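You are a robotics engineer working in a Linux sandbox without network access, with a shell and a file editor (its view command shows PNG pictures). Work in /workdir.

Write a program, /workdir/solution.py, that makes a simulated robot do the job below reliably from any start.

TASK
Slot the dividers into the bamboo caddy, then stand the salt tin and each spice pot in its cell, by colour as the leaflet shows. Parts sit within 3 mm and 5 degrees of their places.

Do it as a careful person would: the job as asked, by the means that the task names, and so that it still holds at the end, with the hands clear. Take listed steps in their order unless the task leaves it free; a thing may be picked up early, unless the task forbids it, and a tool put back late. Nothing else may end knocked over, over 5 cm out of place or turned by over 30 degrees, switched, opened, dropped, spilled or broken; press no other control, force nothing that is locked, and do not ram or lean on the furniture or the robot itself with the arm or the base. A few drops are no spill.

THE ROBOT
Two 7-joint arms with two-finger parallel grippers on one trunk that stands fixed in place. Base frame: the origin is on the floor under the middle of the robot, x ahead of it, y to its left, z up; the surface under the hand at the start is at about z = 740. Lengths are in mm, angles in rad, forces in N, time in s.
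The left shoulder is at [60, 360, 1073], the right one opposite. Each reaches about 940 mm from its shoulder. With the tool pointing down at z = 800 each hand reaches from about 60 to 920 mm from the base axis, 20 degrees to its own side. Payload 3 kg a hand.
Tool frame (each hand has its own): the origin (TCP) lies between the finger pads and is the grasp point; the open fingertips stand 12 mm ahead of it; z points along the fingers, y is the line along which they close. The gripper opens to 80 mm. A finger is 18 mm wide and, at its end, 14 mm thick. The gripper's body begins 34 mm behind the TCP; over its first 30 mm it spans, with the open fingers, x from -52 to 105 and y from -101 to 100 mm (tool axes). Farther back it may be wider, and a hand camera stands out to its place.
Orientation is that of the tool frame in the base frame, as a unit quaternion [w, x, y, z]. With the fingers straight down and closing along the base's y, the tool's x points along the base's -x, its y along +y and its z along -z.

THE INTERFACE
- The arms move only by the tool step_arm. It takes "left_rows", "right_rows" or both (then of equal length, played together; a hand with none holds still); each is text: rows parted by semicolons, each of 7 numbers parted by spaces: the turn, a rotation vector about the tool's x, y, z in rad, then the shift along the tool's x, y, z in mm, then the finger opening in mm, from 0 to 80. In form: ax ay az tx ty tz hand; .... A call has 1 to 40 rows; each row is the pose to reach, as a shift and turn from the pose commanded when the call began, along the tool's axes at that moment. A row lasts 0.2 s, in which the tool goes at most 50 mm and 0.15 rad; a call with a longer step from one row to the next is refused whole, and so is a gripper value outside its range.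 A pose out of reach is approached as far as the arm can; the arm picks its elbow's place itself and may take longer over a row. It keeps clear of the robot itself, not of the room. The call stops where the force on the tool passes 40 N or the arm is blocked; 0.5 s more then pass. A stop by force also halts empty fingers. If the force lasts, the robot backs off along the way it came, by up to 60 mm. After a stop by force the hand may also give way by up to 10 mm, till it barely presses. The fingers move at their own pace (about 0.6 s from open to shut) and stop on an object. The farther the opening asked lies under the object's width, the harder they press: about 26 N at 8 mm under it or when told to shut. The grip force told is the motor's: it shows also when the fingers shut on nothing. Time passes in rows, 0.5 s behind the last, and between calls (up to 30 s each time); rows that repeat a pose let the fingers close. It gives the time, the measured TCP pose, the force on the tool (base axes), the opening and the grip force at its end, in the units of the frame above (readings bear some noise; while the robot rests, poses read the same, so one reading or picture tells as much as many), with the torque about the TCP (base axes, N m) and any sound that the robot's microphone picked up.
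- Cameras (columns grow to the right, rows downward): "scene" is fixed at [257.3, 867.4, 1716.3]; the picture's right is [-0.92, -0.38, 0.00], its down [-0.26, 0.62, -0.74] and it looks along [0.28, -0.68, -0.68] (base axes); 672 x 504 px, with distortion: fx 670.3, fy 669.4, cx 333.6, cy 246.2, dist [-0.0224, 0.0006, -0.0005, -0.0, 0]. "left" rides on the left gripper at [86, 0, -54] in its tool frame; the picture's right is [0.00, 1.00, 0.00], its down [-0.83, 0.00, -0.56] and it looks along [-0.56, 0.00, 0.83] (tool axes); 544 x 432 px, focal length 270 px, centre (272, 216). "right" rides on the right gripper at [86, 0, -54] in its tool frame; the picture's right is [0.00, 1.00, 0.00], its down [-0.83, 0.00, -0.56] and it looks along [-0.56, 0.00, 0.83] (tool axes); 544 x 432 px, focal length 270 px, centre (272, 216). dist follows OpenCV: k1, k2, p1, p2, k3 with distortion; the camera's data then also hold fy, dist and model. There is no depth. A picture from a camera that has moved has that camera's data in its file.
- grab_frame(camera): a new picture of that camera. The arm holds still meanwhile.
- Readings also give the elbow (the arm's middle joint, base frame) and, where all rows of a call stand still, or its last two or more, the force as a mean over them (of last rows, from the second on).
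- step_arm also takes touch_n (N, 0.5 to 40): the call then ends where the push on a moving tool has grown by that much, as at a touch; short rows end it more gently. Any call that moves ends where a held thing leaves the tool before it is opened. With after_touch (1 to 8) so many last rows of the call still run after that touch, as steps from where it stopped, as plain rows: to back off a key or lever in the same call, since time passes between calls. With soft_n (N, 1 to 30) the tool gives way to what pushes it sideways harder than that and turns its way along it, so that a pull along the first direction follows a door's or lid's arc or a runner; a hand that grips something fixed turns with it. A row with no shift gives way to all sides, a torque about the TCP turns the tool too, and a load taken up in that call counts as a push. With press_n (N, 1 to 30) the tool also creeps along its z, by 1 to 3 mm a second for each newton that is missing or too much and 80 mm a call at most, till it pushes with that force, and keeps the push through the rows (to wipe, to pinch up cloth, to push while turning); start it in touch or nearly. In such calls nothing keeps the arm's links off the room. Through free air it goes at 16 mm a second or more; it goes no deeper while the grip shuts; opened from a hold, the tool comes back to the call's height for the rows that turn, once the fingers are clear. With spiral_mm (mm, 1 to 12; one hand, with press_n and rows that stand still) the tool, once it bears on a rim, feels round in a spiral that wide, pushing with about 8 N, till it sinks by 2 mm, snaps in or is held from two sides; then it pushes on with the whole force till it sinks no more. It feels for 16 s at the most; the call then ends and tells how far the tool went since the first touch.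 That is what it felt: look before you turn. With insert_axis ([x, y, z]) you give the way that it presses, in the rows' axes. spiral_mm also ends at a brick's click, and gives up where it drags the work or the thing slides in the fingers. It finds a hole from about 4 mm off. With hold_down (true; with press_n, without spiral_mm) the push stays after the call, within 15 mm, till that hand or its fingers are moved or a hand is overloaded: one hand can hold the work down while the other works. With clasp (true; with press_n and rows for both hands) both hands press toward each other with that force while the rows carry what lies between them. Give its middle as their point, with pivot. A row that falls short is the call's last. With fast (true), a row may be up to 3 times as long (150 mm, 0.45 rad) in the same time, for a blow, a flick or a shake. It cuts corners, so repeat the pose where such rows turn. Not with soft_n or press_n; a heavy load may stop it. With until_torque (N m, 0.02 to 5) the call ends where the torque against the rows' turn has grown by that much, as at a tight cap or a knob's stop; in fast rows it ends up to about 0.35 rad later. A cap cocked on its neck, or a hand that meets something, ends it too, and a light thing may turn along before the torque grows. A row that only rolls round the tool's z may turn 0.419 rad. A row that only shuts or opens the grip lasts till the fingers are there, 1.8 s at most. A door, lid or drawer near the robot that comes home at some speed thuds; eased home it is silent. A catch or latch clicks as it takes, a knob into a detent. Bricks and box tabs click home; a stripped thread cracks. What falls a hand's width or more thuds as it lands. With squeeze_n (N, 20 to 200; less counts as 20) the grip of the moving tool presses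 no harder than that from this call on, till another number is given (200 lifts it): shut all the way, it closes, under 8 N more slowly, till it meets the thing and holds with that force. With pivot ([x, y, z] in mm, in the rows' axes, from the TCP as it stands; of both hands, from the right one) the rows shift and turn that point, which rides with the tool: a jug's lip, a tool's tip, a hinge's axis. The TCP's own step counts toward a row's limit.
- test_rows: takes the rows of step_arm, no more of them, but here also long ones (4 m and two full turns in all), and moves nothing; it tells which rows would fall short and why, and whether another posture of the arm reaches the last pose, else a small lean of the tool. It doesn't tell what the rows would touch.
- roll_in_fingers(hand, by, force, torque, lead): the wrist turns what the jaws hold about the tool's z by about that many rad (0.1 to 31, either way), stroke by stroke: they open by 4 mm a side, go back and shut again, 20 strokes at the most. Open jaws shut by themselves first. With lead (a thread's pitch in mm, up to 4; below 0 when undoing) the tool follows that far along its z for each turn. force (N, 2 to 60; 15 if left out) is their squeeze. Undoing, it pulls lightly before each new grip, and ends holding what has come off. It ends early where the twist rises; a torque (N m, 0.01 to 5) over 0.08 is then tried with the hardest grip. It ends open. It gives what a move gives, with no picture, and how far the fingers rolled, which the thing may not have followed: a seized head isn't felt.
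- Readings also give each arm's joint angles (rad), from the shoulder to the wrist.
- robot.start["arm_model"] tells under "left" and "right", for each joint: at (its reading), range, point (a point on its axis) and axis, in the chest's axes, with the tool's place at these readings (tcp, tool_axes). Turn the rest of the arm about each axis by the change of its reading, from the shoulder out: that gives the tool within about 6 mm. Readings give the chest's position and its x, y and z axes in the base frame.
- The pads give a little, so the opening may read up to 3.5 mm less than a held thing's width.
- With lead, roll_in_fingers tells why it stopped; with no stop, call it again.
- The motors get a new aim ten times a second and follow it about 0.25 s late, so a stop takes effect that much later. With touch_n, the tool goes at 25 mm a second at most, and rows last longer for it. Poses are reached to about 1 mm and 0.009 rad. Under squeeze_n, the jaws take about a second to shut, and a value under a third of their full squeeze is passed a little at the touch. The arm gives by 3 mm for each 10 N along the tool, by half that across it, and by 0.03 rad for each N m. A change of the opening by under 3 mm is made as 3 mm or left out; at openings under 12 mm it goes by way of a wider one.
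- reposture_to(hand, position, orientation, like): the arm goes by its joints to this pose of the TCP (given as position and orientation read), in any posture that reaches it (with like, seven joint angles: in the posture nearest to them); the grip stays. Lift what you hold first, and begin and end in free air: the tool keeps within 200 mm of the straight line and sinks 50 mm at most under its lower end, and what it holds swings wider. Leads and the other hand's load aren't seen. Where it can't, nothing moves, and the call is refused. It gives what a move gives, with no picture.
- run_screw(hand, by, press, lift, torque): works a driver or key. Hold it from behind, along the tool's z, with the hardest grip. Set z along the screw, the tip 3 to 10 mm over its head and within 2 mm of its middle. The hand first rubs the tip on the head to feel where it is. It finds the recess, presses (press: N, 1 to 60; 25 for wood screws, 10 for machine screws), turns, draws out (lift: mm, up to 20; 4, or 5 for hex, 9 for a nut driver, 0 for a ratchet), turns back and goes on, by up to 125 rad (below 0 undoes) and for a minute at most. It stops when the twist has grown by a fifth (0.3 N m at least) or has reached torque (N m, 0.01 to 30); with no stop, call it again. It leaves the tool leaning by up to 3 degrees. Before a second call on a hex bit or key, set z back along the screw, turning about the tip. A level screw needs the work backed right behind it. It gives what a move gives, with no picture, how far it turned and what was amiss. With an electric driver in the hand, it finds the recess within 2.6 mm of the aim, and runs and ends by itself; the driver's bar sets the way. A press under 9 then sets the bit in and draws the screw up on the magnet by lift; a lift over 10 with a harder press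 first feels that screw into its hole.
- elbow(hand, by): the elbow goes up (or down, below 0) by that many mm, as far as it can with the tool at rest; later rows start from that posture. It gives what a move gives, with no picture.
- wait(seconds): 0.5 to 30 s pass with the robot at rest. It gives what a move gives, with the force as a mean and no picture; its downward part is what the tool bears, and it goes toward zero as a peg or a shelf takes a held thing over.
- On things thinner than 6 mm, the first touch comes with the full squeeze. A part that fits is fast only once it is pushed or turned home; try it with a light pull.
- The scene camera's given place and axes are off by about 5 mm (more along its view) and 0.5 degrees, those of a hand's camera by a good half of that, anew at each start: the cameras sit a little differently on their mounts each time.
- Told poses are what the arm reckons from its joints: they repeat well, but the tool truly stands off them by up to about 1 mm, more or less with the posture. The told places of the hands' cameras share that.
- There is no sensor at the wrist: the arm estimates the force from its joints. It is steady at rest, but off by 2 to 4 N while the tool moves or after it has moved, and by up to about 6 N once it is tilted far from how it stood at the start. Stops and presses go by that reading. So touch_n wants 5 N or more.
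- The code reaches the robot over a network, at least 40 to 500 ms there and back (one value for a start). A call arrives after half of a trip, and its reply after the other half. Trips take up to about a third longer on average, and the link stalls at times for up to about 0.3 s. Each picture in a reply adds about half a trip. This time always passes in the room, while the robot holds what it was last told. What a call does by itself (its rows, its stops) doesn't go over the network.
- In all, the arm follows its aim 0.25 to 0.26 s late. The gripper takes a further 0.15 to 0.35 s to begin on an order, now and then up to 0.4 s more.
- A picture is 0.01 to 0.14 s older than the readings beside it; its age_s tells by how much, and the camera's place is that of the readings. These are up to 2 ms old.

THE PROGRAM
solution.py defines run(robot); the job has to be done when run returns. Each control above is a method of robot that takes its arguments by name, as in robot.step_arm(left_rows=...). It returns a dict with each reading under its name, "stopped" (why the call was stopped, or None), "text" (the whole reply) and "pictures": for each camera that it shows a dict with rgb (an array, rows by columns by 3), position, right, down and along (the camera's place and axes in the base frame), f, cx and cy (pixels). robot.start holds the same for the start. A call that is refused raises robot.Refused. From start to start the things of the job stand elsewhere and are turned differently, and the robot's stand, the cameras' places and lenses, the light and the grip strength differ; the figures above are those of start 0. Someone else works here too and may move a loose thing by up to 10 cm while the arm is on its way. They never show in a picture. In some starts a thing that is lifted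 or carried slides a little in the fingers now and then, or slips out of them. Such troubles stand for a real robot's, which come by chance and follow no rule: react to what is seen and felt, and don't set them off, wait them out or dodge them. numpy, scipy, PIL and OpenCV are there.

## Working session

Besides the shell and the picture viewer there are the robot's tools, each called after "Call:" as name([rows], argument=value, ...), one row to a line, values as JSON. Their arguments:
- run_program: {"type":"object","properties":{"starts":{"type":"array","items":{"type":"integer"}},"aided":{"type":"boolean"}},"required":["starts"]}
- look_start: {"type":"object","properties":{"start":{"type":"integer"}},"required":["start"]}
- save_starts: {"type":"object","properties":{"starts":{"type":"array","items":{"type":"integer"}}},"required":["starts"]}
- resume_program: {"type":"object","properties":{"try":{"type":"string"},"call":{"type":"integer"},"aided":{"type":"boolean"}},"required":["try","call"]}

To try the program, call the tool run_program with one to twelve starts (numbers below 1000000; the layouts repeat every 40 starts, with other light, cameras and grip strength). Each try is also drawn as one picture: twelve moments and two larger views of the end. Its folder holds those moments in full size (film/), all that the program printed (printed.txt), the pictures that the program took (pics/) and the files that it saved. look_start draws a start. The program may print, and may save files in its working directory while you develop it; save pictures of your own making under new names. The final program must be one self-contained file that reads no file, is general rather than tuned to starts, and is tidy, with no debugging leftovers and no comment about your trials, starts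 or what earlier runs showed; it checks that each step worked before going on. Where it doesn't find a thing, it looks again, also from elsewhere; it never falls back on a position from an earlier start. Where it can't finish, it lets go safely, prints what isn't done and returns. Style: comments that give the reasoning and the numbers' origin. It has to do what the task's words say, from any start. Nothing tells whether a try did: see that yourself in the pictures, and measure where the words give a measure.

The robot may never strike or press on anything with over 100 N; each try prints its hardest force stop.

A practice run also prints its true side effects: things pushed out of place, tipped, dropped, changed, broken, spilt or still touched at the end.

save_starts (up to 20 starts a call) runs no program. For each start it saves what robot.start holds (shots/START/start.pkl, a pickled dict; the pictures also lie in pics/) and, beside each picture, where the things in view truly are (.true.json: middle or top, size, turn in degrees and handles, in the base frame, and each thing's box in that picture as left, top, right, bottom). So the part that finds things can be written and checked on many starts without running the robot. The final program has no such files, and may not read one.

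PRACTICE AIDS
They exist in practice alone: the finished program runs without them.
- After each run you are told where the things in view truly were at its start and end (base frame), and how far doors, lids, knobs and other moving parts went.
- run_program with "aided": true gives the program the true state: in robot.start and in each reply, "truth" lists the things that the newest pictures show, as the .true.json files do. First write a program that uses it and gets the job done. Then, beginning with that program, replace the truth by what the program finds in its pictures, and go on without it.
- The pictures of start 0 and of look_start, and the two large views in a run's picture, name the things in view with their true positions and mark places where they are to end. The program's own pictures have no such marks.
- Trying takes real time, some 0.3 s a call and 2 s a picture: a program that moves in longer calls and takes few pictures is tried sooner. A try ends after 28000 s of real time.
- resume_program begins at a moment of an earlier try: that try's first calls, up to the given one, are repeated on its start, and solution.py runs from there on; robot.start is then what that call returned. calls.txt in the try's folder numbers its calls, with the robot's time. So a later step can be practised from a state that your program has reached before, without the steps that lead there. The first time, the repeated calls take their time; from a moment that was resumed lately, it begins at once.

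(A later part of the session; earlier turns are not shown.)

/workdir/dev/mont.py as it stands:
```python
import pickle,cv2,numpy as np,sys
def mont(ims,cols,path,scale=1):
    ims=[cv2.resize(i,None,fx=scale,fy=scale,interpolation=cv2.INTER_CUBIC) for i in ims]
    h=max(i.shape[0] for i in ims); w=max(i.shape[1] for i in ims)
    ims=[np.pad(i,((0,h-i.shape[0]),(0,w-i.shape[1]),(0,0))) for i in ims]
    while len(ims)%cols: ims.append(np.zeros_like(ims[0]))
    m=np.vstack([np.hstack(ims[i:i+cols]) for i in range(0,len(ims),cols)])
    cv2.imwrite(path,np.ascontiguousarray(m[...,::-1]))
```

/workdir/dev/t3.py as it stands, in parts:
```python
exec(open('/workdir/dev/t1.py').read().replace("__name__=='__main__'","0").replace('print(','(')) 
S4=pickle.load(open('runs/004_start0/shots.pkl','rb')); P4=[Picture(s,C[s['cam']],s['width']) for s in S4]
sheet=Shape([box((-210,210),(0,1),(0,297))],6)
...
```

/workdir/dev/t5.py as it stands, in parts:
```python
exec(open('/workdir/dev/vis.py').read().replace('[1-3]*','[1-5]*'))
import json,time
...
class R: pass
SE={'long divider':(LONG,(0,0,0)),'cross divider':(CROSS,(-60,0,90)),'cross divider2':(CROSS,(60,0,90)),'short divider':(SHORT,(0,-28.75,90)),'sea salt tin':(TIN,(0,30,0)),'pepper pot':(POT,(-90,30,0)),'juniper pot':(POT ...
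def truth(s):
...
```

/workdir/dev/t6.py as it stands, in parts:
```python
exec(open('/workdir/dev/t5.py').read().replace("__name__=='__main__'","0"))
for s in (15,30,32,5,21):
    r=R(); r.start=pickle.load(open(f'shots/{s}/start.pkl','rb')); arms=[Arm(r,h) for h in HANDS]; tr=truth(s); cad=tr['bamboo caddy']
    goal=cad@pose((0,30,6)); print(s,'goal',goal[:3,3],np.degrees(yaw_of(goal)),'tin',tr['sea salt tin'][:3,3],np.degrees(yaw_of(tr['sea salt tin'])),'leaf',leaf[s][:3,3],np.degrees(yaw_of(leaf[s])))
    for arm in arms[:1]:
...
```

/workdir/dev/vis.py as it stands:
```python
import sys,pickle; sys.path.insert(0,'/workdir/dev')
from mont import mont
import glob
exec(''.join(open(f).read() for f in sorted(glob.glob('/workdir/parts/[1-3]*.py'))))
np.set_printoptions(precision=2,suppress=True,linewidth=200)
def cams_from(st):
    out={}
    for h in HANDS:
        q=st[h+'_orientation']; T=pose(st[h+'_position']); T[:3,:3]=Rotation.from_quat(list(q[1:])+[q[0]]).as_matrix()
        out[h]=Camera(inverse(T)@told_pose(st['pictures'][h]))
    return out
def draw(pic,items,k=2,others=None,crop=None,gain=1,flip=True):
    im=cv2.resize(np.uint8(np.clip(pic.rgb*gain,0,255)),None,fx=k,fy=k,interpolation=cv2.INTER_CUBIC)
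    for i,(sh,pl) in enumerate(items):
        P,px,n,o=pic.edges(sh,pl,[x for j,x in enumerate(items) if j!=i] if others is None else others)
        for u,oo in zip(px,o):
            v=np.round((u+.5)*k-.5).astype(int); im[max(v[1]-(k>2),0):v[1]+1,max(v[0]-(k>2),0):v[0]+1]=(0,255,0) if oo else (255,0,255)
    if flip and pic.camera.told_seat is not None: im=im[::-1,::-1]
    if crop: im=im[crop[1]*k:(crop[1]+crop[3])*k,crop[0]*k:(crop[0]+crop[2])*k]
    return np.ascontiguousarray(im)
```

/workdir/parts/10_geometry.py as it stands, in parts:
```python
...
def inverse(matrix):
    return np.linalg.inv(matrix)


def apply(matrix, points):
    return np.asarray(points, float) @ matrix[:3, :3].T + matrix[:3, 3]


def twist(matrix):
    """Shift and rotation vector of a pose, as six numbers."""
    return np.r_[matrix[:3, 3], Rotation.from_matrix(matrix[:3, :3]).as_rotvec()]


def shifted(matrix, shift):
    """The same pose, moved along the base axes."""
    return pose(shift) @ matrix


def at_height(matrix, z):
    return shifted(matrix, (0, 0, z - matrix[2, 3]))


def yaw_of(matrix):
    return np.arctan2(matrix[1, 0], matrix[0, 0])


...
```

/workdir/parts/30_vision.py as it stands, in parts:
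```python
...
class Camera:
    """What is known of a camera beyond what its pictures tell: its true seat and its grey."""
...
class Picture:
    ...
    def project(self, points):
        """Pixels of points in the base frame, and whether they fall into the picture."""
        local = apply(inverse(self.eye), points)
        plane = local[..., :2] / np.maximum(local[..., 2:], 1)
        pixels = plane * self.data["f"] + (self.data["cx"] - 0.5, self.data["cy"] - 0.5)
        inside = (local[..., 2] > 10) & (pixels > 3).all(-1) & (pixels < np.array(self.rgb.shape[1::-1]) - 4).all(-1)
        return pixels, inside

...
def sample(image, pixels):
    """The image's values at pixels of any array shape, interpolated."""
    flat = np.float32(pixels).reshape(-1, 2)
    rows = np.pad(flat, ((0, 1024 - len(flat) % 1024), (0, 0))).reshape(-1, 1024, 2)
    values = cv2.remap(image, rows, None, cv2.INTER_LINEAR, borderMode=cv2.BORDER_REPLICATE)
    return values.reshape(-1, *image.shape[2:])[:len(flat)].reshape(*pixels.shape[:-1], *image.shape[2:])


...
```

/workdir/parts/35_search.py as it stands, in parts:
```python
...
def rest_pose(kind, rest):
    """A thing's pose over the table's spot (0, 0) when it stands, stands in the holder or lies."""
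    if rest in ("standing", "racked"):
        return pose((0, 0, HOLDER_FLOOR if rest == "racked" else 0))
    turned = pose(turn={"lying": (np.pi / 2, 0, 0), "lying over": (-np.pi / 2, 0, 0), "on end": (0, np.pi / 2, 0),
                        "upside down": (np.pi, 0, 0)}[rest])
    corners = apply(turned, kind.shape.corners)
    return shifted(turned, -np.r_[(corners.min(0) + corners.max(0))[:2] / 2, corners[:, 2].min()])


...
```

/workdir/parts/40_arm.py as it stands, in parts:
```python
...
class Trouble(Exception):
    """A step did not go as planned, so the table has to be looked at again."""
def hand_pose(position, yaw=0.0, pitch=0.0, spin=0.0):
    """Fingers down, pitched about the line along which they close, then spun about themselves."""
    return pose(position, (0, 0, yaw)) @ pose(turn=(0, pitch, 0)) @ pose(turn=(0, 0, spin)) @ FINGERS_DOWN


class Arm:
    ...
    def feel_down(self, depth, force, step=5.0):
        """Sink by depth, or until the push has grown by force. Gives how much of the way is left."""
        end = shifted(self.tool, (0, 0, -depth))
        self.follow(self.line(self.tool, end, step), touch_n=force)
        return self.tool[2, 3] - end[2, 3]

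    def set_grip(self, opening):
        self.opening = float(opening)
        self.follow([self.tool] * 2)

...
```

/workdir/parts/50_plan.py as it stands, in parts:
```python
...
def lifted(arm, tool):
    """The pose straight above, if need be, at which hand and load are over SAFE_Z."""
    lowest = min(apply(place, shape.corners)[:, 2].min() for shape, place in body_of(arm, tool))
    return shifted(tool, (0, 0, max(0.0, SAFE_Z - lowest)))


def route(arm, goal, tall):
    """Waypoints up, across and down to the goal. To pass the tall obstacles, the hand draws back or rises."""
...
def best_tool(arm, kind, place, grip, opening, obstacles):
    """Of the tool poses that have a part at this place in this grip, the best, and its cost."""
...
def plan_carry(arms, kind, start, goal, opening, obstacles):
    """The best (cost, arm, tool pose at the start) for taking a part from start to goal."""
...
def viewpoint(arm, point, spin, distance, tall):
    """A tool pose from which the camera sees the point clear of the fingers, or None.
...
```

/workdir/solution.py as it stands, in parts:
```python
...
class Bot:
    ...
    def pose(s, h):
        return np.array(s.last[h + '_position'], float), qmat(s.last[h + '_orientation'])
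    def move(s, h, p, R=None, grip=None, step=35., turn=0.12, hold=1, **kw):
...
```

```bash
cd /workdir && cat > parts/60_job.py <<'EOF'
# ----------------------------------------------------------------------------
# The job
# ----------------------------------------------------------------------------

class Thing:
    def __init__(self, name, kind, colour, seat=None):
        self.name, self.kind, self.colour = name, kind, colour
        self.seat = seat and pose((*seat[:2], FLOOR), (0, 0, np.radians(seat[2])))     # its pose in the caddy
        self.place = None        # its pose when last seen; None while it is held or not found
        self.seated = False


def kit():
    """The parts in the leaflet's order, with x, y and turn of their seats in the caddy."""
    return [Thing("long divider", LONG, "walnut", (0, 0, 0)),
            Thing("left cross divider", CROSS, "walnut", (-60, 0, 90)),
            Thing("right cross divider", CROSS, "walnut", (60, 0, 90)),
            Thing("short divider", SHORT, "walnut", (0, -28.75, 90)),
            Thing("salt tin", TIN, None, (0, 30, 0))] + [
        Thing(colour + " pot", POT, colour, (x, y, 0)) for colour, x, y in (
            ("black", -90, 30), ("blue", 90, 30), ("red", -90, -30), ("yellow", -30, -30), ("green", 30, -30), ("orange", 90, -30))]


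class Job:
    def __init__(self, robot):
        self.robot = robot
        self.arms = [Arm(robot, hand) for hand in HANDS]
        self.caddy, self.leaflet = Thing("caddy", CADDY, "bamboo"), Thing("leaflet", LEAFLET, None)
        self.parts = kit()
        self.things = [self.caddy, self.leaflet] + self.parts

    # -- what is where --

    def shapes(self, *but):
        return [(thing.kind.shape, thing.place) for thing in self.things if thing.place is not None and thing not in but]

    def obstacles(self, *but):
        return [(thing.kind.hull, thing.place) for thing in self.things if thing.place is not None and thing not in but]

    def tall(self):
        return [(LEAFLET.hull, self.leaflet.place)] if self.leaflet.place is not None else []

    def set_place(self, thing, place):
        if thing is self.caddy and thing.place is not None:
            for part in self.parts:
                if part.seated:
                    part.place = place @ inverse(thing.place) @ part.place
        thing.place = place

    def find(self, thing, pictures):
        rests = ("racked",) if thing.kind in DIVIDERS else ("standing",)
        found = search(thing.kind, thing.colour, pictures, self.shapes(thing), rests)
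        if found and found.likeness > 0.3 and found.support > 0.5:
            self.set_place(thing, found.place)
            return True
        return False

    def confirm(self, thing, picture, doubt=5.0):
        """Measure a thing anew where it was last seen."""
        spread = STANDING[:5] + (1e-3 if thing.kind is POT else STANDING[5],)
        found = fit(thing.kind.shape, thing.colour, thing.place, [picture], self.shapes(thing), spread, doubt=doubt)
        if found.support < 0.55 or found.count < 25:
            raise Trouble(f"the {thing.name} is not where it was")
        self.set_place(thing, found.place)

    def look(self, arm):
        """Take a picture, and see how the load sits in the fingers."""
        picture = arm.look()
        if arm.load:
            kind = arm.load.kind
            found = fit(kind.shape, arm.load.colour, arm.tool @ arm.held, [picture], (), (3, 1, 3, 0.01, 0.03, 0.01), arm.tool, doubt=3)
            if kind not in DIVIDERS and found.support > 0.6:
                arm.held = inverse(arm.tool) @ found.place
            picture.blockers.append((kind.shape, arm.tool @ arm.held))
        return picture

    # -- getting about --

    def go(self, arm, goal):
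        arm.move(*route(arm, goal, self.tall()))

    def park(self, arm):
        home = hand_pose((350, 430 * arm.side, 1060))
        if np.linalg.norm(arm.tool[:3, 3] - home[:3, 3]) > 10:
            self.go(arm, home)

    def take_turn(self, arm):
        for other in self.arms:
            if other is not arm:
                self.park(other)

    def overview(self, arm):
        pictures = []
        for x in (600, 400):
            self.go(arm, hand_pose((x, 240 * arm.side, 1070)))
            pictures.append(self.look(arm))
        return pictures

    def calibrate(self, arm):
        """Find the camera's true seat from three views of the caddy, with the hand spun between them."""
        self.take_turn(arm)
        pictures = []
        for spin in np.radians((50, -25, -100)) * arm.side:
            tool = viewpoint(arm, apply(self.caddy.place, (0, 0, RIM)), spin, 260, self.tall())
            if tool is not None:
                self.go(arm, tool)
                pictures.append(self.look(arm))
        found = fit(CADDY.shape, "bamboo", self.caddy.place, pictures, self.shapes(self.caddy), doubt=10, calibrate=True)
        self.caddy.place = found.place
        return pictures

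    def face_caddy(self, pictures):
        """Settle which long wall is the front: it has a groove in the middle, which shows dark."""
        darkness = []
        for side in (-1, 1):
            groove, beside = (apply(self.caddy.place, box(xs, (59 * side,), (RIM,))) for xs in ((-1.5, 0, 1.5), (-14, -11, 11, 14)))
            darkness.append(np.mean([1 - sample(p.hsv, p.project(groove)[0])[:, 2].mean() / sample(p.hsv, p.project(beside)[0])[:, 2].mean()
                                     for p in pictures]))
        print("groove", darkness)
        if darkness[1] > darkness[0]:
            self.caddy.place = self.caddy.place @ pose(turn=(0, 0, np.pi))

    def survey(self):
        pictures = [picture for arm in self.arms for picture in self.overview(arm)]
        for thing in [self.caddy] + self.parts[4:] + [self.leaflet] + self.parts[:4]:
            self.find(thing, pictures)
        close = [picture for arm in self.arms[::-1] for picture in self.calibrate(arm)]
        self.face_caddy(close)
        for thing in self.things[1:]:
            if thing.place is not None:
                thing.place = fit(thing.kind.shape, thing.colour, thing.place, pictures, self.shapes(thing)).place

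    # -- handling --

    def pick(self, part, arm, tool, opening):
        grip = inverse(part.place) @ tool
        self.take_turn(arm)
        arm.opening = opening
        self.go(arm, lifted(arm, tool))
        self.confirm(part, self.look(arm))
        tool = part.place @ grip
        arm.move(at_height(tool, arm.tool[2, 3]))
        if arm.feel_down(arm.tool[2, 3] - tool[2, 3], 7) > 3:
            raise Trouble(f"something is in the way of the {part.name}")
        self.confirm(part, self.look(arm), 3)
        tool = part.place @ grip
        if np.linalg.norm(twist(inverse(arm.tool) @ tool)[:3]) > 1.5:
            arm.move(tool)
        arm.set_grip(0)
        if abs(arm.width - part.kind.width) > 4:
            raise Trouble(f"the grip on the {part.name} is wrong")
        arm.load, arm.held, part.place, part.seated = part, inverse(grip), None, False

    def put(self, arm):
        part = arm.load
        goal = self.caddy.place @ part.seat
        tool, _ = best_tool(arm, part.kind, goal, inverse(arm.held), part.kind.width + RELEASE, self.obstacles())
        if tool is None:
            raise Trouble("no way to put")
        seat = inverse(self.caddy.place) @ tool @ arm.held

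        def aim():
            return self.caddy.place @ seat @ inverse(arm.held)

        self.go(arm, lifted(arm, tool))
        self.confirm(self.caddy, self.look(arm))
        arm.move(at_height(aim(), arm.tool[2, 3]))
        over_rim = RIM - FLOOR + 7
        if arm.feel_down(arm.tool[2, 3] - aim()[2, 3] - over_rim, 7) > 3:
            raise Trouble("touch over the rim")
        self.confirm(self.caddy, self.look(arm), 3)
        arm.move(shifted(aim(), (0, 0, over_rim)))
        left = arm.feel_down(arm.tool[2, 3] - aim()[2, 3] + 3, 10, 2)
        print(part.name, "left", left)
        if left > 6:
            raise Trouble("stuck")
        arm.set_grip(part.kind.width + RELEASE)
        arm.load, part.place, part.seated = None, self.caddy.place @ seat, True
        arm.move(lifted(arm, arm.tool))
        picture = self.look(arm)
        self.confirm(self.caddy, picture)
        self.confirm(part, picture, 3)
        print(part.name, "off by", twist(inverse(self.caddy.place @ seat) @ part.place).round(2))

    def work(self):
        self.survey()
        for part in self.parts:
            opening = part.kind.width + 24
            cost, arm, tool = plan_carry(self.arms, part.kind, part.place, self.caddy.place @ part.seat, opening, self.obstacles(part))
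            self.pick(part, arm, tool, opening)
            self.put(arm)
        for arm in self.arms:
            self.park(arm)


def run(robot):
    job = Job(robot)
    try:
        job.work()
    except Trouble as trouble:
        print("Not done:", trouble)
EOF
cat > dev/debug.py <<'EOF'


# ---------------- development logging (not part of the final program) ----------------
import pickle as _pickle, time as _time, traceback as _traceback
np.set_printoptions(precision=2, suppress=True, linewidth=220)
_LOG = open("log.txt", "w")
_SHOTS, _STATE = [], {"calls": 0, "t": 0, "truth": None, "job": None, "depth": 0}
_print = print


def _log(*a):
    _print(*a, file=_LOG, flush=True)


def print(*a):
    _print(*a)
    _log("PRINT", *a)


class _Spy:
    def __init__(self, robot):
        self._r, self.start, self.Refused = robot, robot.start, robot.Refused

    def __getattr__(self, name):
        def call(**kw):
            _STATE["calls"] += 1
            rep = getattr(self._r, name)(**kw)
            _STATE["t"] = rep.get("t", _STATE["t"])
            if name == "grab_frame":
                _STATE["truth"] = rep.get("truth")
            elif name == "step_arm":
                h = "left" if "left_rows" in kw else "right"
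                rows = kw[h + "_rows"].split(";")
                _log(f"  #{_STATE['calls']} t{rep['t']} {h[0]} n{len(rows)} last[{' '.join('%.3g' % round(float(v), 3) for v in rows[-1].split())}]",
                     {k: v for k, v in kw.items() if "rows" not in k} or "", rep[h + "_position"], "w", rep[h + "_grip_width"], "F", rep[h + "_contact_force"],
                     "STOP " + rep["stopped"] if rep["stopped"] else "", *[f"{k}={v}" for k, v in rep.items() if k not in self.start and k != "truth"])
            else:
                _log(f"  #{_STATE['calls']} {name}", rep.get("text", "")[:300])
            return rep
        return call


_look = Arm.look


def _look_logged(self):
    p = _look(self)
    job = _STATE["job"]
    p.index = len(_SHOTS)
    _SHOTS.append(dict(data={k: v for k, v in p.data.items() if k != "rgb"}, png=cv2.imencode(".png", np.asarray(p.data["rgb"]))[1], hand=self.hand,
                       width=self.width, seat=self.camera.told_seat, error=self.camera.error, grey=self.camera.grey, truth=_STATE["truth"],
                       load=self.load and self.load.name, held=self.held, call=_STATE["calls"],
                       things={t.name: (t.place, t.seated) for t in job.things}))
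    extra = ""
    if self.load and _STATE["truth"]:
        c = apply(p.tool @ self.held, self.load.kind.shape.centre)
        t = min(_STATE["truth"], key=lambda t: np.linalg.norm(c - t["centre"]))
        extra = f"held {t['name']}: true-believed (tool axes) {(t['centre'] - c) @ p.tool[:3, :3]} tilt {t['tilt']}"
    _log(f"  #{_STATE['calls']} PIC {p.index} {self.hand} {extra}")
    return p


Arm.look = _look_logged
_fit, _search = fit, search
_NAMES = {id(k.shape): n for n, k in dict(caddy=CADDY, long=LONG, cross=CROSS, short=SHORT, pot=POT, tin=TIN, leaflet=LEAFLET).items()}


def _err(shape, place):
    if not _STATE["truth"]:
        return ""
    c = apply(place, shape.centre)
    t = min(_STATE["truth"], key=lambda t: np.linalg.norm(c - t["centre"]) + 99 * (_NAMES[id(shape)] not in t["name"]))
    return f"err {c - t['centre']} dyaw {(np.degrees(yaw_of(place)) - t['yaw'] + 90) % 180 - 90:.1f}"


def fit(shape, colour, guess, pictures, *a, **k):
    r = _fit(shape, colour, guess, pictures, *a, **k)
    if not _STATE["depth"]:
        d = twist(inverse(guess) @ r.place)
        _log(f"     fit {_NAMES.get(id(shape))} {colour} pics{[getattr(p, 'index', -1) for p in pictures]} S{r.support:.2f} n{r.count} moved {d[:3]} {np.degrees(d[3:])} sd {r.spread[:3]} {_err(shape, r.place)}",
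             f"seat {twist(pictures[0].camera.error) * (1, 1, 1, 57.3, 57.3, 57.3)}" if k.get("calibrate") else "")
    return r


def search(kind, colour, pictures, *a, **k):
    _STATE["depth"] += 1
    t0 = _time.time()
    r = _search(kind, colour, pictures, *a, **k)
    _STATE["depth"] -= 1
    _log(f"     search {_NAMES[id(kind.shape)]} {colour} pics{[getattr(p, 'index', -1) for p in pictures]} {_time.time() - t0:.1f}s",
         r and f"L{r.likeness:.2f} S{r.support:.2f} n{r.count} {r.rest} at {r.place[:3, 3]} {np.degrees(yaw_of(r.place)):.0f}")
    return r


def _trace(name):
    inner = getattr(Job, name)

    def outer(self, *a, **k):
        _STATE["job"] = self
        _log(name.upper(), *[getattr(x, "name", getattr(x, "hand", "")) for x in a])
        try:
            return inner(self, *a, **k)
        except Trouble as e:
            _log("TROUBLE in", name, ":", e)
            raise
    setattr(Job, name, outer)


for _name in list(vars(Job)):
    if callable(getattr(Job, _name)) and _name[0] != "_" and _name not in (
            "shapes", "obstacles", "tall", "set_place", "find", "confirm", "look", "go", "park", "take_turn", "goal_of"):
        _trace(_name)
_run = run


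def run(robot):
    t0 = _time.time()
    try:
        _run(_Spy(robot))
    except Exception:
        _log(_traceback.format_exc())
        raise
    finally:
        _pickle.dump(_SHOTS, open("shots.pkl", "wb"))
        _print(f"[{_STATE['calls']} calls, {len(_SHOTS)} pictures, robot {_STATE['t']} s, real {_time.time() - t0:.0f} s]")
EOF
cat > build.sh <<'EOF'
#!/bin/bash
# build.sh [final]
cd /workdir
python - "$@" <<'PY'
import glob,sys
s='\n\n\n'.join(open(f).read().strip('\n') for f in sorted(glob.glob('parts/*.py')))+'\n'
if 'final' not in sys.argv: s+=open('dev/debug.py').read()
compile(s,'solution.py','exec'); open('solution.py','w').write(s); print(len(s.splitlines()),'lines')
PY
EOF
chmod +x build.sh; ./build.sh
```

```text
1155 lines
```

Call:
run_program(starts=[0], aided=true)

```text
start 0: the program ran to its end; ended at 169 s after 85 calls; force stops 0; side effects: sc half is still touched; picture: runs/007_start0/film.png
truly, at the start (base frame, mm): bamboo caddy middle [711.0, 3.0, 763.0], turned -83.0 degrees; long divider middle [705.0, 300.0, 768.0], turned -2.0 degrees; cross divider middle [653.0, 257.0, 768.0], turned -2.0 degrees; cross divider middle [651.0, 212.0, 768.0], turned -2.0 degrees; short divider middle [785.0, 229.0, 768.0], turned -2.0 degrees; paprika pot middle [561.0, -326.0, 783.0], turned -31.0 degrees; turmeric pot middle [761.0, -189.0, 783.0], turned 133.0 degrees; oregano pot middle [655.0, -344.0, 783.0], turned -58.0 degrees; cumin pot middle [481.0, -69.0, 783.0], turned -150.0 degrees; pepper pot middle [597.0, -201.0, 783.0], turned -146.0 degrees; juniper pot middle [417.0, -215.0, 783.0], turned 118.0 degrees; sea salt tin middle [570.0, 35.0, 781.0], turned 100.0 degrees; pulp strainer middle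 [595.0, -480.0, 755.0], turned -90.0 degrees; divider holder middle [703.0, 255.0, 749.0], turned -92.0 degrees
truly, at the end (base frame, mm): bamboo caddy middle [710.0, 2.0, 763.0], turned -83.0 degrees; long divider middle [710.0, 2.0, 766.0], turned -83.0 degrees; cross divider middle [718.0, -58.0, 766.0], turned 7.0 degrees; cross divider middle [704.0, 61.0, 766.0], turned 7.0 degrees; short divider middle [676.0, -2.0, 785.0], turned -174.0 degrees; paprika pot middle [561.0, -326.0, 783.0], turned -31.0 degrees; turmeric pot middle [761.0, -189.0, 783.0], turned 133.0 degrees; oregano pot middle [655.0, -344.0, 783.0], turned -58.0 degrees; cumin pot middle [481.0, -69.0, 783.0], turned -150.0 degrees; pepper pot middle [597.0, -201.0, 783.0], turned -146.0 degrees; juniper pot middle [417.0, -215.0, 783.0], turned 118.0 degrees; sea salt tin middle [570.0, 35.0, 781.0], turned 100.0 degrees; leaflet middle [926.0, -60.0, 873.0], turned -89.0 degrees; divider holder middle [703.0, 252.0, 749.0], turned -92.0 degrees; pulp strainer middle [595.0, -480.0, 755.0], turned -90.0 degrees; drip dish middle [555.0, -625.0, 749.0], turned -90.0 degrees
groove [np.float32(0.0026933055), np.float32(0.5290204)]
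long divider left 3.000421216178893
long divider off by [-0.06 -0.23  0.08 -0.    0.    0.  ]
left cross divider left 3.418222725986652
left cross divider off by [-0.   -0.41  0.02 -0.    0.    0.  ]
right cross divider left 3.1107880909735286
right cross divider off by [-0.    0.16  0.04  0.   -0.   -0.  ]
short divider left 20.84276819601962
Not done: stuck
[85 calls, 29 pictures, robot 168.8 s, real 320 s]
```

```bash
cd /workdir && cut -c1-230 runs/007_start0/log.txt
```

```text
WORK
SURVEY
OVERVIEW left
  #1 t1.7 l n5 last[0 -0.002 0.002 -114 34.7 19.4 80]  [600.3, 240.1, 1070.0] w 80.0 F [0.1, -0.2, -0.7]  left joints allow a turn about the tool's z of=[3.84, -1.745]
  #2 PIC 0 left 
  #3 t3.9 l n7 last[-0 -0.002 0.002 200 0.185 0.6 80]  [399.6, 240.2, 1068.8] w 80.0 F [0.8, 0.1, 0.9]  left joints allow a turn about the tool's z of=[4.887, -2.618]
  #4 PIC 1 left 
OVERVIEW right
  #5 t5.7 r n5 last[0 0 0 -112 52.1 -18.7 80]  [600.4, -239.4, 1070.0] w 80.0 F [-1.0, 1.6, -1.3]  right joints allow a turn about the tool's z of=[1.745, -3.84]
  #6 PIC 2 right 
  #7 t7.7 r n6 last[-0.001 -0.001 0.001 200 -0.586 0.172 80]  [400.2, -240.8, 1069.4] w 80.0 F [1.1, 1.9, -2.2]  right joints allow a turn about the tool's z of=[2.618, -4.887]
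  #8 PIC 3 right 
     search caddy bamboo pics[0, 1, 2, 3] 1.8s L0.50 S0.66 n1420 standing at [713.8   -0.2  740.25] 97
     search tin None pics[0, 1, 2, 3] 3.8s L0.60 S0.63 n415 standing at [573.23  31.63 740.54] 100
     search pot black pics[0, 1, 2, 3] 0.4s L0.79 S0.67 n216 standing at [ 593.75 -200.65  739.64] 9
     search pot blue pics[0, 1, 2, 3] 0.2s L0.83 S0.54 n76 standing at [ 418.32 -213.78  740.02] 4
     search pot red pics[0, 1, 2, 3] 0.2s L0.89 S0.81 n226 standing at [ 557.65 -325.49  739.62] 15
     search pot yellow pics[0, 1, 2, 3] 0.4s L0.82 S0.72 n309 standing at [ 756.27 -188.97  739.45] 1
     search pot green pics[0, 1, 2, 3] 0.3s L0.80 S0.87 n230 standing at [ 650.69 -342.61  739.6 ] 5
     search pot orange pics[0, 1, 2, 3] 0.4s L0.73 S0.57 n198 standing at [482.95 -72.72 740.  ] -14
     search leaflet None pics[0, 1, 2, 3] 1.8s L0.55 S0.79 n268 standing at [830.74 -63.33 740.39] -88
     search long walnut pics[0, 1, 2, 3] 3.3s L0.80 S0.74 n673 racked at [709.06 296.47 747.84] 177
     search cross walnut pics[0, 1, 2, 3] 1.4s L0.76 S0.82 n470 racked at [644.08 209.26 747.74] -3
     search cross walnut pics[0, 1, 2, 3] 0.7s L0.89 S0.81 n356 racked at [657.04 253.85 748.03] 177
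     search short walnut pics[0, 1, 2, 3] 0.9s L0.77 S0.65 n295 racked at [773.01 226.39 747.97] 178
CALIBRATE right
  #9 t25.1 l n6 last[-0.001 -0.001 0.002 49.2 190 9.02 80]  [350.7, 430.1, 1060.4] w 80.0 F [0.2, -0.9, -0.5]  left joints allow a turn about the tool's z of=[4.363, -3.316]
  #10 t27.9 r n11 last[0 0.001 0.369 -295 248 98.8 80]  [695.8, 6.8, 970.9] w 80.0 F [0.1, 1.7, -3.2]  right joints allow a turn about the tool's z of=[1.222, -4.887]
  #11 PIC 4 right 
  #12 t31.1 r n12 last[0.002 0.001 -1.31 -13.7 -18.9 0.697 80]  [701.4, -14.9, 970.6] w 80.0 F [-1.2, 0.8, -1.1]  right joints allow a turn about the tool's z of=[2.618, -3.665]
  #13 PIC 5 right 
  #14 t34.3 r n12 last[0.002 -0.001 -1.31 -13.7 -20.2 -0.2 80]  [725.6, -16.0, 970.4] w 80.0 F [-1.8, -1.3, -0.7]  right joints allow a turn about the tool's z of=[3.84, -2.269]
  #15 PIC 6 right 
     fit caddy bamboo pics[4, 5, 6] S0.54 n877 moved [-0.22  0.67 -0.15] [0.02 0.05 0.18] sd [0.34 0.34 0.4 ] err [ 2.15 -3.43  0.1 ] dyaw -0.2 seat [-0.6   4.48 -7.07  0.   -0.04 -0.01]
CALIBRATE left
  #16 t39.2 r n19 last[0 -0.008 2.25 86.9 552 -86.2 80]  [350.0, -429.5, 1056.9] w 80.0 F [1.0, 2.2, 0.6]  right joints allow a turn about the tool's z of=[3.316, -4.363]
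  #17 t43.0 l n16 last[0.001 0.006 -0.372 -344 -436 93.4 80]  [693.1, -7.5, 967.7] w 80.0 F [-0.6, 0.2, 1.5]  left joints allow a turn about the tool's z of=[4.887, -1.222]
  #18 PIC 7 left 
  #19 t46.2 l n12 last[0 -0.004 1.31 -16.7 19.5 -0.384 80]  [702.3, 16.9, 968.5] w 80.0 F [-0.2, -0.6, -0.4]  left joints allow a turn about the tool's z of=[3.491, -2.618]
  #20 PIC 8 left 
  #21 t49.4 l n12 last[0.003 0.002 1.31 -15.9 18.3 0.49 80]  [726.5, 14.8, 967.6] w 80.0 F [-0.1, -0.1, 0.5]  left joints allow a turn about the tool's z of=[2.269, -3.84]
  #22 PIC 9 left 
     fit caddy bamboo pics[7, 8, 9] S0.92 n1498 moved [3.23 1.83 0.01] [-0.02 -0.02 -0.14] sd [0.33 0.33 0.4 ] err [-0.06 -0.46  0.1 ] dyaw -0.4 seat [ 2.36 -2.65 -0.94  0.12 -0.01 -0.08]
FACE_CADDY 
PRINT groove [np.float32(0.0026933055), np.float32(0.5290204)]
     fit leaflet None pics[0, 1, 2, 3] S0.91 n310 moved [-1.16 -1.33  0.07] [-0.01 -0.09 -0.5 ] sd [0.42 0.69 0.39] err [-21.31  -0.69   2.17] dyaw 0.3 
     fit long walnut pics[0, 1, 2, 3] S0.75 n658 moved [ 4.25 -2.37  0.1 ] [-0.09 -0.01  0.09] sd [0.58 0.44 0.37] err [-0.06 -1.02 -0.05] dyaw -0.5 
     fit cross walnut pics[0, 1, 2, 3] S0.90 n519 moved [5.26 2.95 0.51] [-0.01  0.   -0.16] sd [0.64 0.4  0.37] err [-1.54 -0.03  0.24] dyaw -0.7 
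     fit cross walnut pics[0, 1, 2, 3] S0.81 n358 moved [ 4.09 -1.98 -0.07] [ 0.02 -0.01  0.06] sd [0.71 0.43 0.38] err [ 0.04 -0.98 -0.05] dyaw -0.5 
     fit short walnut pics[0, 1, 2, 3] S0.70 n326 moved [-6.04 -2.54  0.27] [0.01 0.01 0.01] sd [0.75 0.44 0.36] err [-5.86 -0.31  0.24] dyaw -0.3 
     fit tin None pics[0, 1, 2, 3] S0.80 n524 moved [3.91 3.52 0.67] [0.04 0.01 0.27] sd [0.39 0.35 0.31] err [-0.89 -0.09  1.21] dyaw 0.1 
     fit pot black pics[0, 1, 2, 3] S0.89 n290 moved [ 2.35 -0.88  0.33] [-0.    0.   -1.38] sd [0.46 0.42 0.36] err [-0.79 -0.16 -0.03] dyaw -26.6 
     fit pot blue pics[0, 1, 2, 3] S0.92 n128 moved [-2.94 -1.46 -0.02] [-0.    0.01  5.76] sd [0.6  0.57 0.39] err [-1.5  -0.44 -0.  ] dyaw 71.7 
     fit pot red pics[0, 1, 2, 3] S0.93 n260 moved [ 1.7  -3.25  0.24] [-0.03 -0.    0.72] sd [0.47 0.46 0.38] err [-0.92 -2.15 -0.14] dyaw 46.3 
     fit pot yellow pics[0, 1, 2, 3] S0.93 n402 moved [ 5.07 -0.36  0.33] [ 0.01 -0.03 -2.27] sd [0.53 0.45 0.35] err [ 0.28 -0.27 -0.22] dyaw 45.5 
     fit pot green pics[0, 1, 2, 3] S0.93 n247 moved [ 4.21 -3.6   0.25] [-0.01  0.02 -4.72] sd [0.58 0.49 0.38] err [ 0.23 -1.77 -0.15] dyaw 58.7 
     fit pot orange pics[0, 1, 2, 3] S0.74 n260 moved [-3.92  2.81  0.19] [-0.01 -0.02  3.45] sd [0.41 0.47 0.33] err [-1.16 -0.02  0.18] dyaw -40.7 
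PICK long divider left  
  #23 t55.5 l n18 last[-0.001 0.007 -2.2 218 -183 93 30]  [720.4, 299.4, 874.6] w 29.6 F [-0.3, -1.0, 1.7]  left joints allow a turn about the tool's z of=[4.189, -2.443]
  #24 PIC 10 left 
     fit long walnut pics[10] S1.00 n203 moved [ 0.48 -0.38 -0.08] [ 0.01 -0.   -0.04] sd [0.32 0.09 0.35] err [-0.53 -0.62 -0.13] dyaw -0.5 
  #25 t56.7 l n2 last[0.004 -0.003 -0.002 1.05 -0.598 0 30]  [719.6, 298.8, 874.7] w 29.6 F [1.4, 0.0, 0.0]  left joints allow a turn about the tool's z of=[4.189, -2.443]
  #26 t61.3 l n20 last[-0 0 0 0.203 0.383 96.8 30] {'touch_n': 7} [719.6, 299.1, 778.4] w 29.6 F [-1.1, 0.2, 1.9]  left joints allow a turn about the tool's z of=[4.189, -2.443]
  #27 PIC 11 left 
     fit long walnut pics[11] S0.92 n121 moved [ 0.03 -0.25  0.06] [0.02 0.02 0.02] sd [0.16 0.08 0.18] err [-0.55 -0.36 -0.06] dyaw -0.5 
  #28 t62.9 l n2 last[0 -0 -0 0 0 0 0]  [719.7, 299.1, 778.4] w 6.1 F [-1.0, 0.1, 1.6]  left_mean force=[-1.13, 0.25, 1.69] right_mean force=[-0.5, 0.88, -0.78] left joints allow a turn about the tool's z of=[4.189, -2.443]
PUT left
  #29 t66.7 l n16 last[-0.002 0.001 1.41 -7.29 -312 -113 0]  [712.6, -12.7, 890.7] w 6.1 F [-0.9, 1.0, 0.1]  left joints allow a turn about the tool's z of=[3.142, -3.142]
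  #30 PIC 12 left held long divider: true-believed (tool axes) [ 0.6  -0.07 -0.14] tilt 1
     fit long walnut pics[12] S0.95 n123 moved [ 0.47  0.54 -1.25] [ 0.01 -0.44 -0.17] sd [0.2  0.07 0.62] err [-0.41 -0.34 -1.39] dyaw -0.1 
     fit caddy bamboo pics[12] S0.96 n322 moved [-0.24  0.02 -0.05] [0.01 0.02 0.02] sd [0.1  0.06 0.11] err [-0.07 -0.22  0.05] dyaw -0.4 
  #31 t68.0 l n2 last[0.009 -0.002 0.008 0.418 -0.197 -0.002 0]  [712.6, -12.7, 890.6] w 6.1 F [-0.6, 0.1, 0.7]  left joints allow a turn about the tool's z of=[2.967, -3.142]
  #32 t71.4 l n14 last[0 -0 -0 0.17 0.392 67.5 0] {'touch_n': 7} [712.7, -12.5, 823.1] w 6.1 F [-0.4, 0.4, 1.9]  left joints allow a turn about the tool's z of=[3.142, -3.142]
  #33 PIC 13 left held long divider: true-believed (tool axes) [-0.26 -0.46  0.24] tilt 0
     fit long walnut pics[13] S0.94 n121 moved [ 0.6   0.53 -1.35] [ 0.   -0.59 -0.18] sd [0.19 0.07 0.62] err [-0.14  0.64 -1.12] dyaw -0.0 
     fit caddy bamboo pics[13] S0.96 n288 moved [-0.04  0.02  0.02] [-0.01  0.    0.01] sd [0.06 0.04 0.05] err [-0.05 -0.18  0.07] dyaw -0.4 
  #34 t72.6 l n2 last[-0.003 0.002 -0.009 0.547 -0.324 0.196 0]  [712.3, -11.4, 823.3] w 6.1 F [-0.3, 0.8, 0.6]  left joints allow a turn about the tool's z of=[3.142, -3.142]
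  #35 t78.4 l n26 last[-0 0 -0 0.125 0.292 50.2 0] {'touch_n': 10} [712.1, -12.1, 776.1] w 6.1 F [-2.6, 0.7, 6.9]  left joints allow a turn about the tool's z of=[3.142, -3.142]
PRINT long divider left 3.000421216178893
  #36 t80.4 l n2 last[-0 -0 0 0 0 0 15]  [712.1, -12.1, 776.1] w 15.1 F [-1.1, -0.3, 1.9]  left_mean force=[-1.06, -0.38, 1.96] right_mean force=[-1.09, 1.08, -0.26] left joints allow a turn about the tool's z of=[3.142, -3.142]
  #37 t81.8 l n4 last[-0 0 -0 -0.245 -0.57 -98 15]  [711.3, -12.3, 870.5] w 15.1 F [-0.4, -0.3, 0.4]  left joints allow a turn about the tool's z of=[3.142, -3.142]
  #38 PIC 14 left 
     fit caddy bamboo pics[14] S0.95 n313 moved [-0.22 -0.93 -0.08] [ 0.01 -0.   -0.18] sd [0.09 0.06 0.1 ] err [ 0.   -0.07 -0.  ] dyaw -0.5 
     fit long walnut pics[14] S0.95 n180 moved [-0.06 -0.23  0.08] [-0.    0.    0.02] sd [0.3  0.09 0.36] err [ 0.24 -0.1   0.07] dyaw -0.5 
PRINT long divider off by [-0.06 -0.23  0.08 -0.    0.    0.  ]
PICK left cross divider left  
  #39 t85.6 l n14 last[-0.005 0.001 -1.41 225 -4.41 -4.25 30]  [681.4, 211.0, 875.4] w 29.9 F [-0.2, -0.5, 0.1]  left joints allow a turn about the tool's z of=[4.363, -2.443]
  #40 PIC 15 left 
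     fit cross walnut pics[15] S0.96 n101 moved [ 1.19 -0.14 -0.11] [-0.    0.    0.08] sd [0.25 0.1  0.38] err [-0.35 -0.23  0.13] dyaw 0.4 
  #41 t86.8 l n2 last[0.006 0.002 -0.003 -1.2 -0.624 -0.002 30]  [682.7, 210.0, 875.0] w 29.9 F [-0.4, -0.1, -0.1]  left joints allow a turn about the tool's z of=[4.363, -2.443]
  #42 t91.4 l n20 last[-0 0 -0 -0.779 -0.178 96.9 30] {'touch_n': 7} [682.6, 209.6, 778.1] w 29.9 F [-1.0, 0.7, 1.2]  left joints allow a turn about the tool's z of=[4.363, -2.443]
  #43 PIC 16 left 
     fit cross walnut pics[16] S1.00 n98 moved [ 0.03  0.22 -0.25] [ 0.    0.01 -0.01] sd [0.99 0.09 0.29] err [-0.31 -0.   -0.12] dyaw 0.4 
  #44 t93.0 l n2 last[0 0 0 0 -0 0 0]  [682.7, 209.6, 778.3] w 6.1 F [-0.8, 0.4, 1.5]  left_mean force=[-0.94, 0.48, 1.39] right_mean force=[-1.12, 0.1, -1.66] left joints allow a turn about the tool's z of=[4.363, -2.443]
PUT left
  #45 t96.1 l n9 last[0.004 -0.007 -0.153 -57.3 -141 -114 0]  [735.0, 67.5, 892.4] w 6.1 F [-0.2, 1.0, -0.4]  left joints allow a turn about the tool's z of=[4.538, -1.745]
  #46 PIC 17 left held cross divider: true-believed (tool axes) [-0.01 -0.21  0.44] tilt 1
     fit cross walnut pics[17] S0.96 n94 moved [ 0.36 -0.41 -0.3 ] [ 0.03  0.31 -0.19] sd [1.99 0.11 0.57] err [ 0.47 -0.16  0.15] dyaw 0.1 
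     fit caddy bamboo pics[17] S0.99 n318 moved [0.11 0.09 0.01] [-0.04  0.05  0.03] sd [0.09 0.07 0.13] err [ 0.12 -0.19  0.01] dyaw -0.5 
  #47 t97.4 l n2 last[-0.007 0.001 -0.004 -0.192 -1.75 0.015 0]  [735.0, 65.3, 892.2] w 6.1 F [0.2, 0.7, 0.9]  left joints allow a turn about the tool's z of=[4.538, -1.745]
  #48 t101.6 l n14 last[-0 0 -0 0 0 69.2 0] {'touch_n': 7} [734.8, 65.4, 823.6] w 6.1 F [0.4, -0.6, 1.9]  left joints allow a turn about the tool's z of=[4.538, -1.745]
  #49 PIC 18 left held cross divider: true-believed (tool axes) [-0.2  -0.31  0.64] tilt 0
     fit cross walnut pics[18] S0.99 n95 moved [-0.21 -0.4  -0.13] [ 0.03  0.1  -0.14] sd [1.99 0.11 0.57] err [-0.36 -0.14  0.51] dyaw 0.1 
     fit caddy bamboo pics[18] S0.97 n197 moved [-0.37 -0.41 -0.2 ] [-0.05  0.05 -0.05] sd [0.1  0.07 0.11] err [-0.3   0.12 -0.19] dyaw -0.6 
  #50 t102.8 l n2 last[0.001 0 -0.003 -0.253 0.543 0.835 0]  [734.7, 65.5, 822.5] w 6.1 F [-0.1, -0.8, 1.7]  left joints allow a turn about the tool's z of=[4.538, -1.745]
  #51 t108.3 l n25 last[-0 -0 0 0 -0 49.7 0] {'touch_n': 10} [735.4, 65.5, 776.2] w 6.1 F [-3.3, 0.6, 7.8]  left joints allow a turn about the tool's z of=[4.538, -1.745]
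PRINT left cross divider left 3.418222725986652
  #52 t110.2 l n2 last[-0 -0 0 0 0 0 15]  [735.4, 65.6, 776.2] w 15.1 F [-0.6, -0.9, 1.8]  left_mean force=[-0.64, -0.79, 1.86] right_mean force=[-0.23, 1.72, -1.58] left joints allow a turn about the tool's z of=[4.538, -1.745]
  #53 t111.6 l n4 last[0 0 0 -0.011 0.195 -97.8 15]  [735.0, 65.1, 870.6] w 15.1 F [-0.1, 0.0, 1.1]  left joints allow a turn about the tool's z of=[4.538, -1.745]
  #54 PIC 19 left 
     fit caddy bamboo pics[19] S0.97 n272 moved [ 0.74  0.41 -0.15] [-0.04  0.01  0.04] sd [0.1  0.07 0.14] err [ 0.21  0.43 -0.35] dyaw -0.5 
     fit cross walnut pics[19] S0.97 n78 moved [-0.   -0.41  0.02] [-0.    0.    0.09] sd [30.   0.1  0.4] err [-0.51 -0.37 -0.31] dyaw -0.4 
PRINT left cross divider off by [-0.   -0.41  0.02 -0.    0.    0.  ]
PICK right cross divider left  
  #55 t114.3 l n9 last[0.002 -0.001 0.162 90.7 204 -3.34 30]  [620.8, 257.5, 874.3] w 29.9 F [-0.8, -1.0, 1.2]  left joints allow a turn about the tool's z of=[4.363, -2.618]
  #56 PIC 20 left 
     fit cross walnut pics[20] S0.97 n135 moved [ 0.68  1.21 -0.06] [ 0.   -0.    0.25] sd [0.36 0.11 0.37] err [-0.69 -0.15 -0.11] dyaw -0.3 
  #57 t115.5 l n2 last[0.001 -0.002 0 0.379 -1.28 0.001 30]  [620.9, 255.9, 874.3] w 29.9 F [-0.2, -0.4, -0.2]  left joints allow a turn about the tool's z of=[4.363, -2.618]
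  #58 t120.1 l n20 last[0 0 0 0.381 -0.202 96.4 30] {'touch_n': 7} [620.6, 256.1, 778.0] w 29.9 F [0.1, 0.7, 2.4]  left joints allow a turn about the tool's z of=[4.538, -2.618]
  #59 PIC 21 left 
     fit cross walnut pics[21] S0.97 n95 moved [-0.34 -0.33 -0.18] [ 0.01  0.01 -0.1 ] sd [0.43 0.11 0.32] err [-0.33  0.17 -0.29] dyaw -0.4 
  #60 t121.7 l n2 last[0 0 -0 0 -0 0 0]  [620.4, 255.9, 777.8] w 5.8 F [0.1, 0.8, 2.6]  left_mean force=[0.11, 0.76, 2.51] right_mean force=[-0.24, 2.01, -1.9] left joints allow a turn about the tool's z of=[4.538, -2.618]
PUT left
  #61 t125.1 l n14 last[0.002 0.006 -0.157 -79.1 -313 -115 0]  [684.7, -61.1, 892.3] w 6.1 F [-1.3, 1.0, 1.4]  left joints allow a turn about the tool's z of=[4.712, -1.396]
  #62 PIC 22 left held cross divider: true-believed (tool axes) [-0.34 -0.91 -0.76] tilt 1
     fit cross walnut pics[22] S0.97 n97 moved [-0.3   0.71 -0.91] [ 0.09 -0.57 -0.15] sd [0.64 0.05 0.61] err [ 0.12  0.24 -1.67] dyaw 0.4 
     fit caddy bamboo pics[22] S0.98 n393 moved [ 0.28  0.16 -0.05] [0.07 0.06 0.02] sd [0.09 0.09 0.12] err [ 0.37  0.14 -0.4 ] dyaw -0.5 
  #63 t126.4 l n2 last[-0.005 -0.005 0 -0.516 -0.447 -0.001 0]  [685.0, -60.9, 892.7] w 6.1 F [-0.4, 0.5, -0.9]  left joints allow a turn about the tool's z of=[4.712, -1.396]
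  #64 t130.0 l n15 last[0 -0 -0 0.172 -0.553 70.2 0] {'touch_n': 7} [685.4, -61.4, 823.3] w 6.1 F [0.1, 0.9, 1.7]  left joints allow a turn about the tool's z of=[4.712, -1.571]
  #65 PIC 23 left held cross divider: true-believed (tool axes) [ 0.35 -0.6  -0.01] tilt 0
     fit cross walnut pics[23] S0.99 n99 moved [-0.2   0.74 -0.95] [ 0.12 -0.58 -0.22] sd [0.61 0.05 0.62] err [ 0.76 -0.   -0.97] dyaw 0.3 
     fit caddy bamboo pics[23] S0.99 n268 moved [ 0.08  0.29 -0.07] [ 0.05 -0.05 -0.03] sd [0.13 0.12 0.13] err [ 0.64  0.11 -0.47] dyaw -0.5 
  #66 t131.2 l n2 last[0.007 0.001 0.001 -0.103 -0.054 0.47 0]  [685.5, -61.0, 822.1] w 6.1 F [-0.8, 0.6, 2.3]  left joints allow a turn about the tool's z of=[4.712, -1.571]
  #67 t136.8 l n25 last[0 0 0 0.193 0.11 49.6 0] {'touch_n': 10} [685.8, -61.2, 775.6] w 6.1 F [-3.3, 1.6, 7.0]  left joints allow a turn about the tool's z of=[4.712, -1.571]
PRINT right cross divider left 3.1107880909735286
  #68 t138.6 l n2 last[-0 0 -0 -0 0 0 15]  [685.7, -61.2, 775.6] w 15.1 F [-1.0, -0.2, 0.9]  left_mean force=[-1.05, -0.18, 0.92] right_mean force=[-0.69, 2.91, -2.94] left joints allow a turn about the tool's z of=[4.712, -1.571]
  #69 t140.0 l n4 last[-0 0 -0 -0.382 -0.22 -98.5 15]  [686.1, -61.3, 871.4] w 15.1 F [-0.3, 1.1, -0.2]  left joints allow a turn about the tool's z of=[4.712, -1.571]
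  #70 PIC 24 left 
     fit caddy bamboo pics[24] S0.99 n335 moved [ 0.62  0.04 -0.06] [0.04 0.03 0.11] sd [0.1  0.1  0.14] err [-0.26 -0.52 -0.54] dyaw -0.4 
     fit cross walnut pics[24] S0.96 n77 moved [-0.    0.16  0.04] [ 0.   -0.   -0.16] sd [30.    0.12  0.4 ] err [-0.38 -0.29 -0.56] dyaw -0.6 
PRINT right cross divider off by [-0.    0.16  0.04  0.   -0.   -0.  ]
PICK short divider left  
  #71 t143.1 l n11 last[-0.001 0.003 0.154 -127 277 -2.77 30]  [780.7, 229.0, 873.4] w 29.9 F [0.7, -0.9, 0.5]  left joints allow a turn about the tool's z of=[4.189, -2.094]
  #72 PIC 25 left 
     fit short walnut pics[25] S0.78 n119 moved [ 1.02  1.44 -0.04] [ 0.03 -0.   -0.09] sd [0.38 0.09 0.4 ] err [-6.93 -0.69  0.2 ] dyaw -0.3 
  #73 t144.3 l n2 last[-0.004 -0.002 0.001 1.33 -1.54 0.009 30]  [780.1, 226.4, 873.2] w 29.9 F [-0.4, 0.9, 0.1]  left joints allow a turn about the tool's z of=[4.189, -2.094]
  #74 t148.7 l n19 last[-0 -0 -0 -0.182 0.384 95 30] {'touch_n': 7} [780.4, 227.2, 778.7] w 29.9 F [-0.1, -0.1, 2.0]  left joints allow a turn about the tool's z of=[4.189, -2.269]
  #75 PIC 26 left 
     fit short walnut pics[26] S0.83 n88 moved [ 0.33 -0.56 -0.31] [-0.   -0.   -0.04] sd [0.37 0.09 0.35] err [-7.24 -0.11 -0.11] dyaw -0.4 
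  #76 t150.1 l n2 last[0 0.005 0.002 1.71 0.277 0.513 30]  [778.9, 228.0, 778.5] w 29.9 F [-0.3, 0.4, -0.1]  left joints allow a turn about the tool's z of=[4.189, -2.269]
  #77 t151.5 l n2 last[0 -0 -0 0 0 0 0]  [779.0, 228.1, 777.6] w 6.1 F [-0.3, -0.2, 0.2]  left_mean force=[-0.4, -0.22, 0.09] right_mean force=[-2.44, 2.47, -1.87] left joints allow a turn about the tool's z of=[4.189, -2.269]
PUT left
  #78 t157.1 l n25 last[-0.004 -0.002 2.72 79.8 -214 -115 0]  [689.8, 17.3, 892.3] w 6.1 F [-0.1, 1.6, 0.0]  left joints allow a turn about the tool's z of=[1.745, -4.538]
  #79 t158.5 l n3 last[-0 0 0.259 -15.2 15.5 -0.027 0]  [680.8, -2.2, 892.6] w 6.1 F [-0.4, -0.1, 0.1]  left joints allow a turn about the tool's z of=[1.571, -4.887]
  #80 PIC 27 left held short divider: true-believed (tool axes) [-7.09 -0.22 -0.34] tilt 0
     fit short walnut pics[27] S0.77 n85 moved [-1.34  0.63 -0.7 ] [ 0.   -0.15 -0.03] sd [0.67 0.06 0.76] err [ 5.61  1.04 -1.03] dyaw 0.4 
     fit caddy bamboo pics[27] S1.00 n364 moved [-0.11 -0.22  0.43] [-0.06 -0.09 -0.02] sd [0.09 0.07 0.08] err [-0.47 -0.4  -0.11] dyaw -0.5 
  #81 t159.7 l n2 last[0.002 -0.002 -0.002 0.007 -0.734 -0.002 0]  [680.9, -2.1, 892.6] w 6.1 F [-0.3, -0.2, 0.3]  left joints allow a turn about the tool's z of=[1.571, -4.712]
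  #82 t163.1 l n14 last[-0 -0 -0 -0.147 0.131 69.7 0] {'touch_n': 7} [680.8, -1.2, 822.7] w 6.1 F [-0.2, -0.6, 1.7]  left joints allow a turn about the tool's z of=[1.571, -4.887]
  #83 PIC 28 left held short divider: true-believed (tool axes) [-6.64 -0.23  0.  ] tilt 0
     fit short walnut pics[28] S0.77 n85 moved [-0.45  0.56  0.14] [ 0.02 -0.22 -0.13] sd [0.64 0.06 0.7 ] err [6.04 1.01 0.16] dyaw 0.3 
     fit caddy bamboo pics[28] S1.00 n157 moved [-0.22 -0.41  0.14] [-0.05 -0.08 -0.07] sd [0.19 0.09 0.11] err [-0.88 -0.19  0.03] dyaw -0.5 
  #84 t164.4 l n2 last[0.001 -0.004 -0 -0.023 -0.055 -0.037 0]  [680.9, -1.1, 822.8] w 6.1 F [-0.6, -0.3, 2.6]  left joints allow a turn about the tool's z of=[1.571, -4.887]
  #85 t168.8 l n25 last[-0 -0 0 0.298 0.017 49.7 0] {'touch_n': 10} [681.5, -1.5, 793.9] w 6.1 F [-0.1, -0.4, 1.8] STOP stopped in row 19 (left hand): the force on the tool changed by as much as was asked; the commanded pose now l
PRINT short divider left 20.84276819601962
TROUBLE in put : stuck
TROUBLE in work : stuck
PRINT Not done: stuck
```

```bash
cd /workdir && cat > dev/show.py <<'EOF'
# show.py RUN idx... : montage of the program's pictures with the believed poses drawn in
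exec(open('/workdir/dev/vis.py').read().replace('[1-3]*','[0-9]*'))
KINDS={t.name:t for t in kit()}; KINDS['caddy']=Thing('caddy',CADDY,'bamboo'); KINDS['leaflet']=Thing('leaflet',LEAFLET,None)
def load(run):
    S=pickle.load(open(glob.glob(f'/workdir/runs/{run}*')[0]+'/shots.pkl','rb')); return S
def pic(S,i,final=True):
    s=S[i]; c=Camera(s['seat']); c.grey=s['grey']
    c.error=[x for x in S if x['hand']==s['hand']][-1]['error'] if final else s['error']
    p=Picture(dict(s['data'],rgb=cv2.imdecode(s['png'],1)),c,s['width']); p.index=i; return p
def items(S,i):
    s=S[i]; it=[(KINDS[n].kind.shape,pl) for n,(pl,_) in s['things'].items() if pl is not None and n in KINDS]
    if s['load']: it.append((KINDS[s['load']].kind.shape,pic(S,i).tool@s['held']))
    return it
if __name__=='__main__':
    S=load(sys.argv[1]); a=[x for x in sys.argv[2:] if x.isdigit()]; plain='plain' in sys.argv
    k=2 if len(a)<=2 else 1
    ims=[]
    for i in map(int,a):
        im=draw(pic(S,i),[] if plain else items(S,i),k); cv2.putText(im,str(i),(5,425*k),0,.7,(255,255,0),2); ims.append(im)
    mont(ims,min(3,len(ims)) if k==1 else 1 if len(ims)==1 else 2,'/workdir/pics/m.png')
EOF
python dev/show.py 007 10 11 12 13 14 17 18 25 26 27 28 24 plain
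```

```text
(no output)
```

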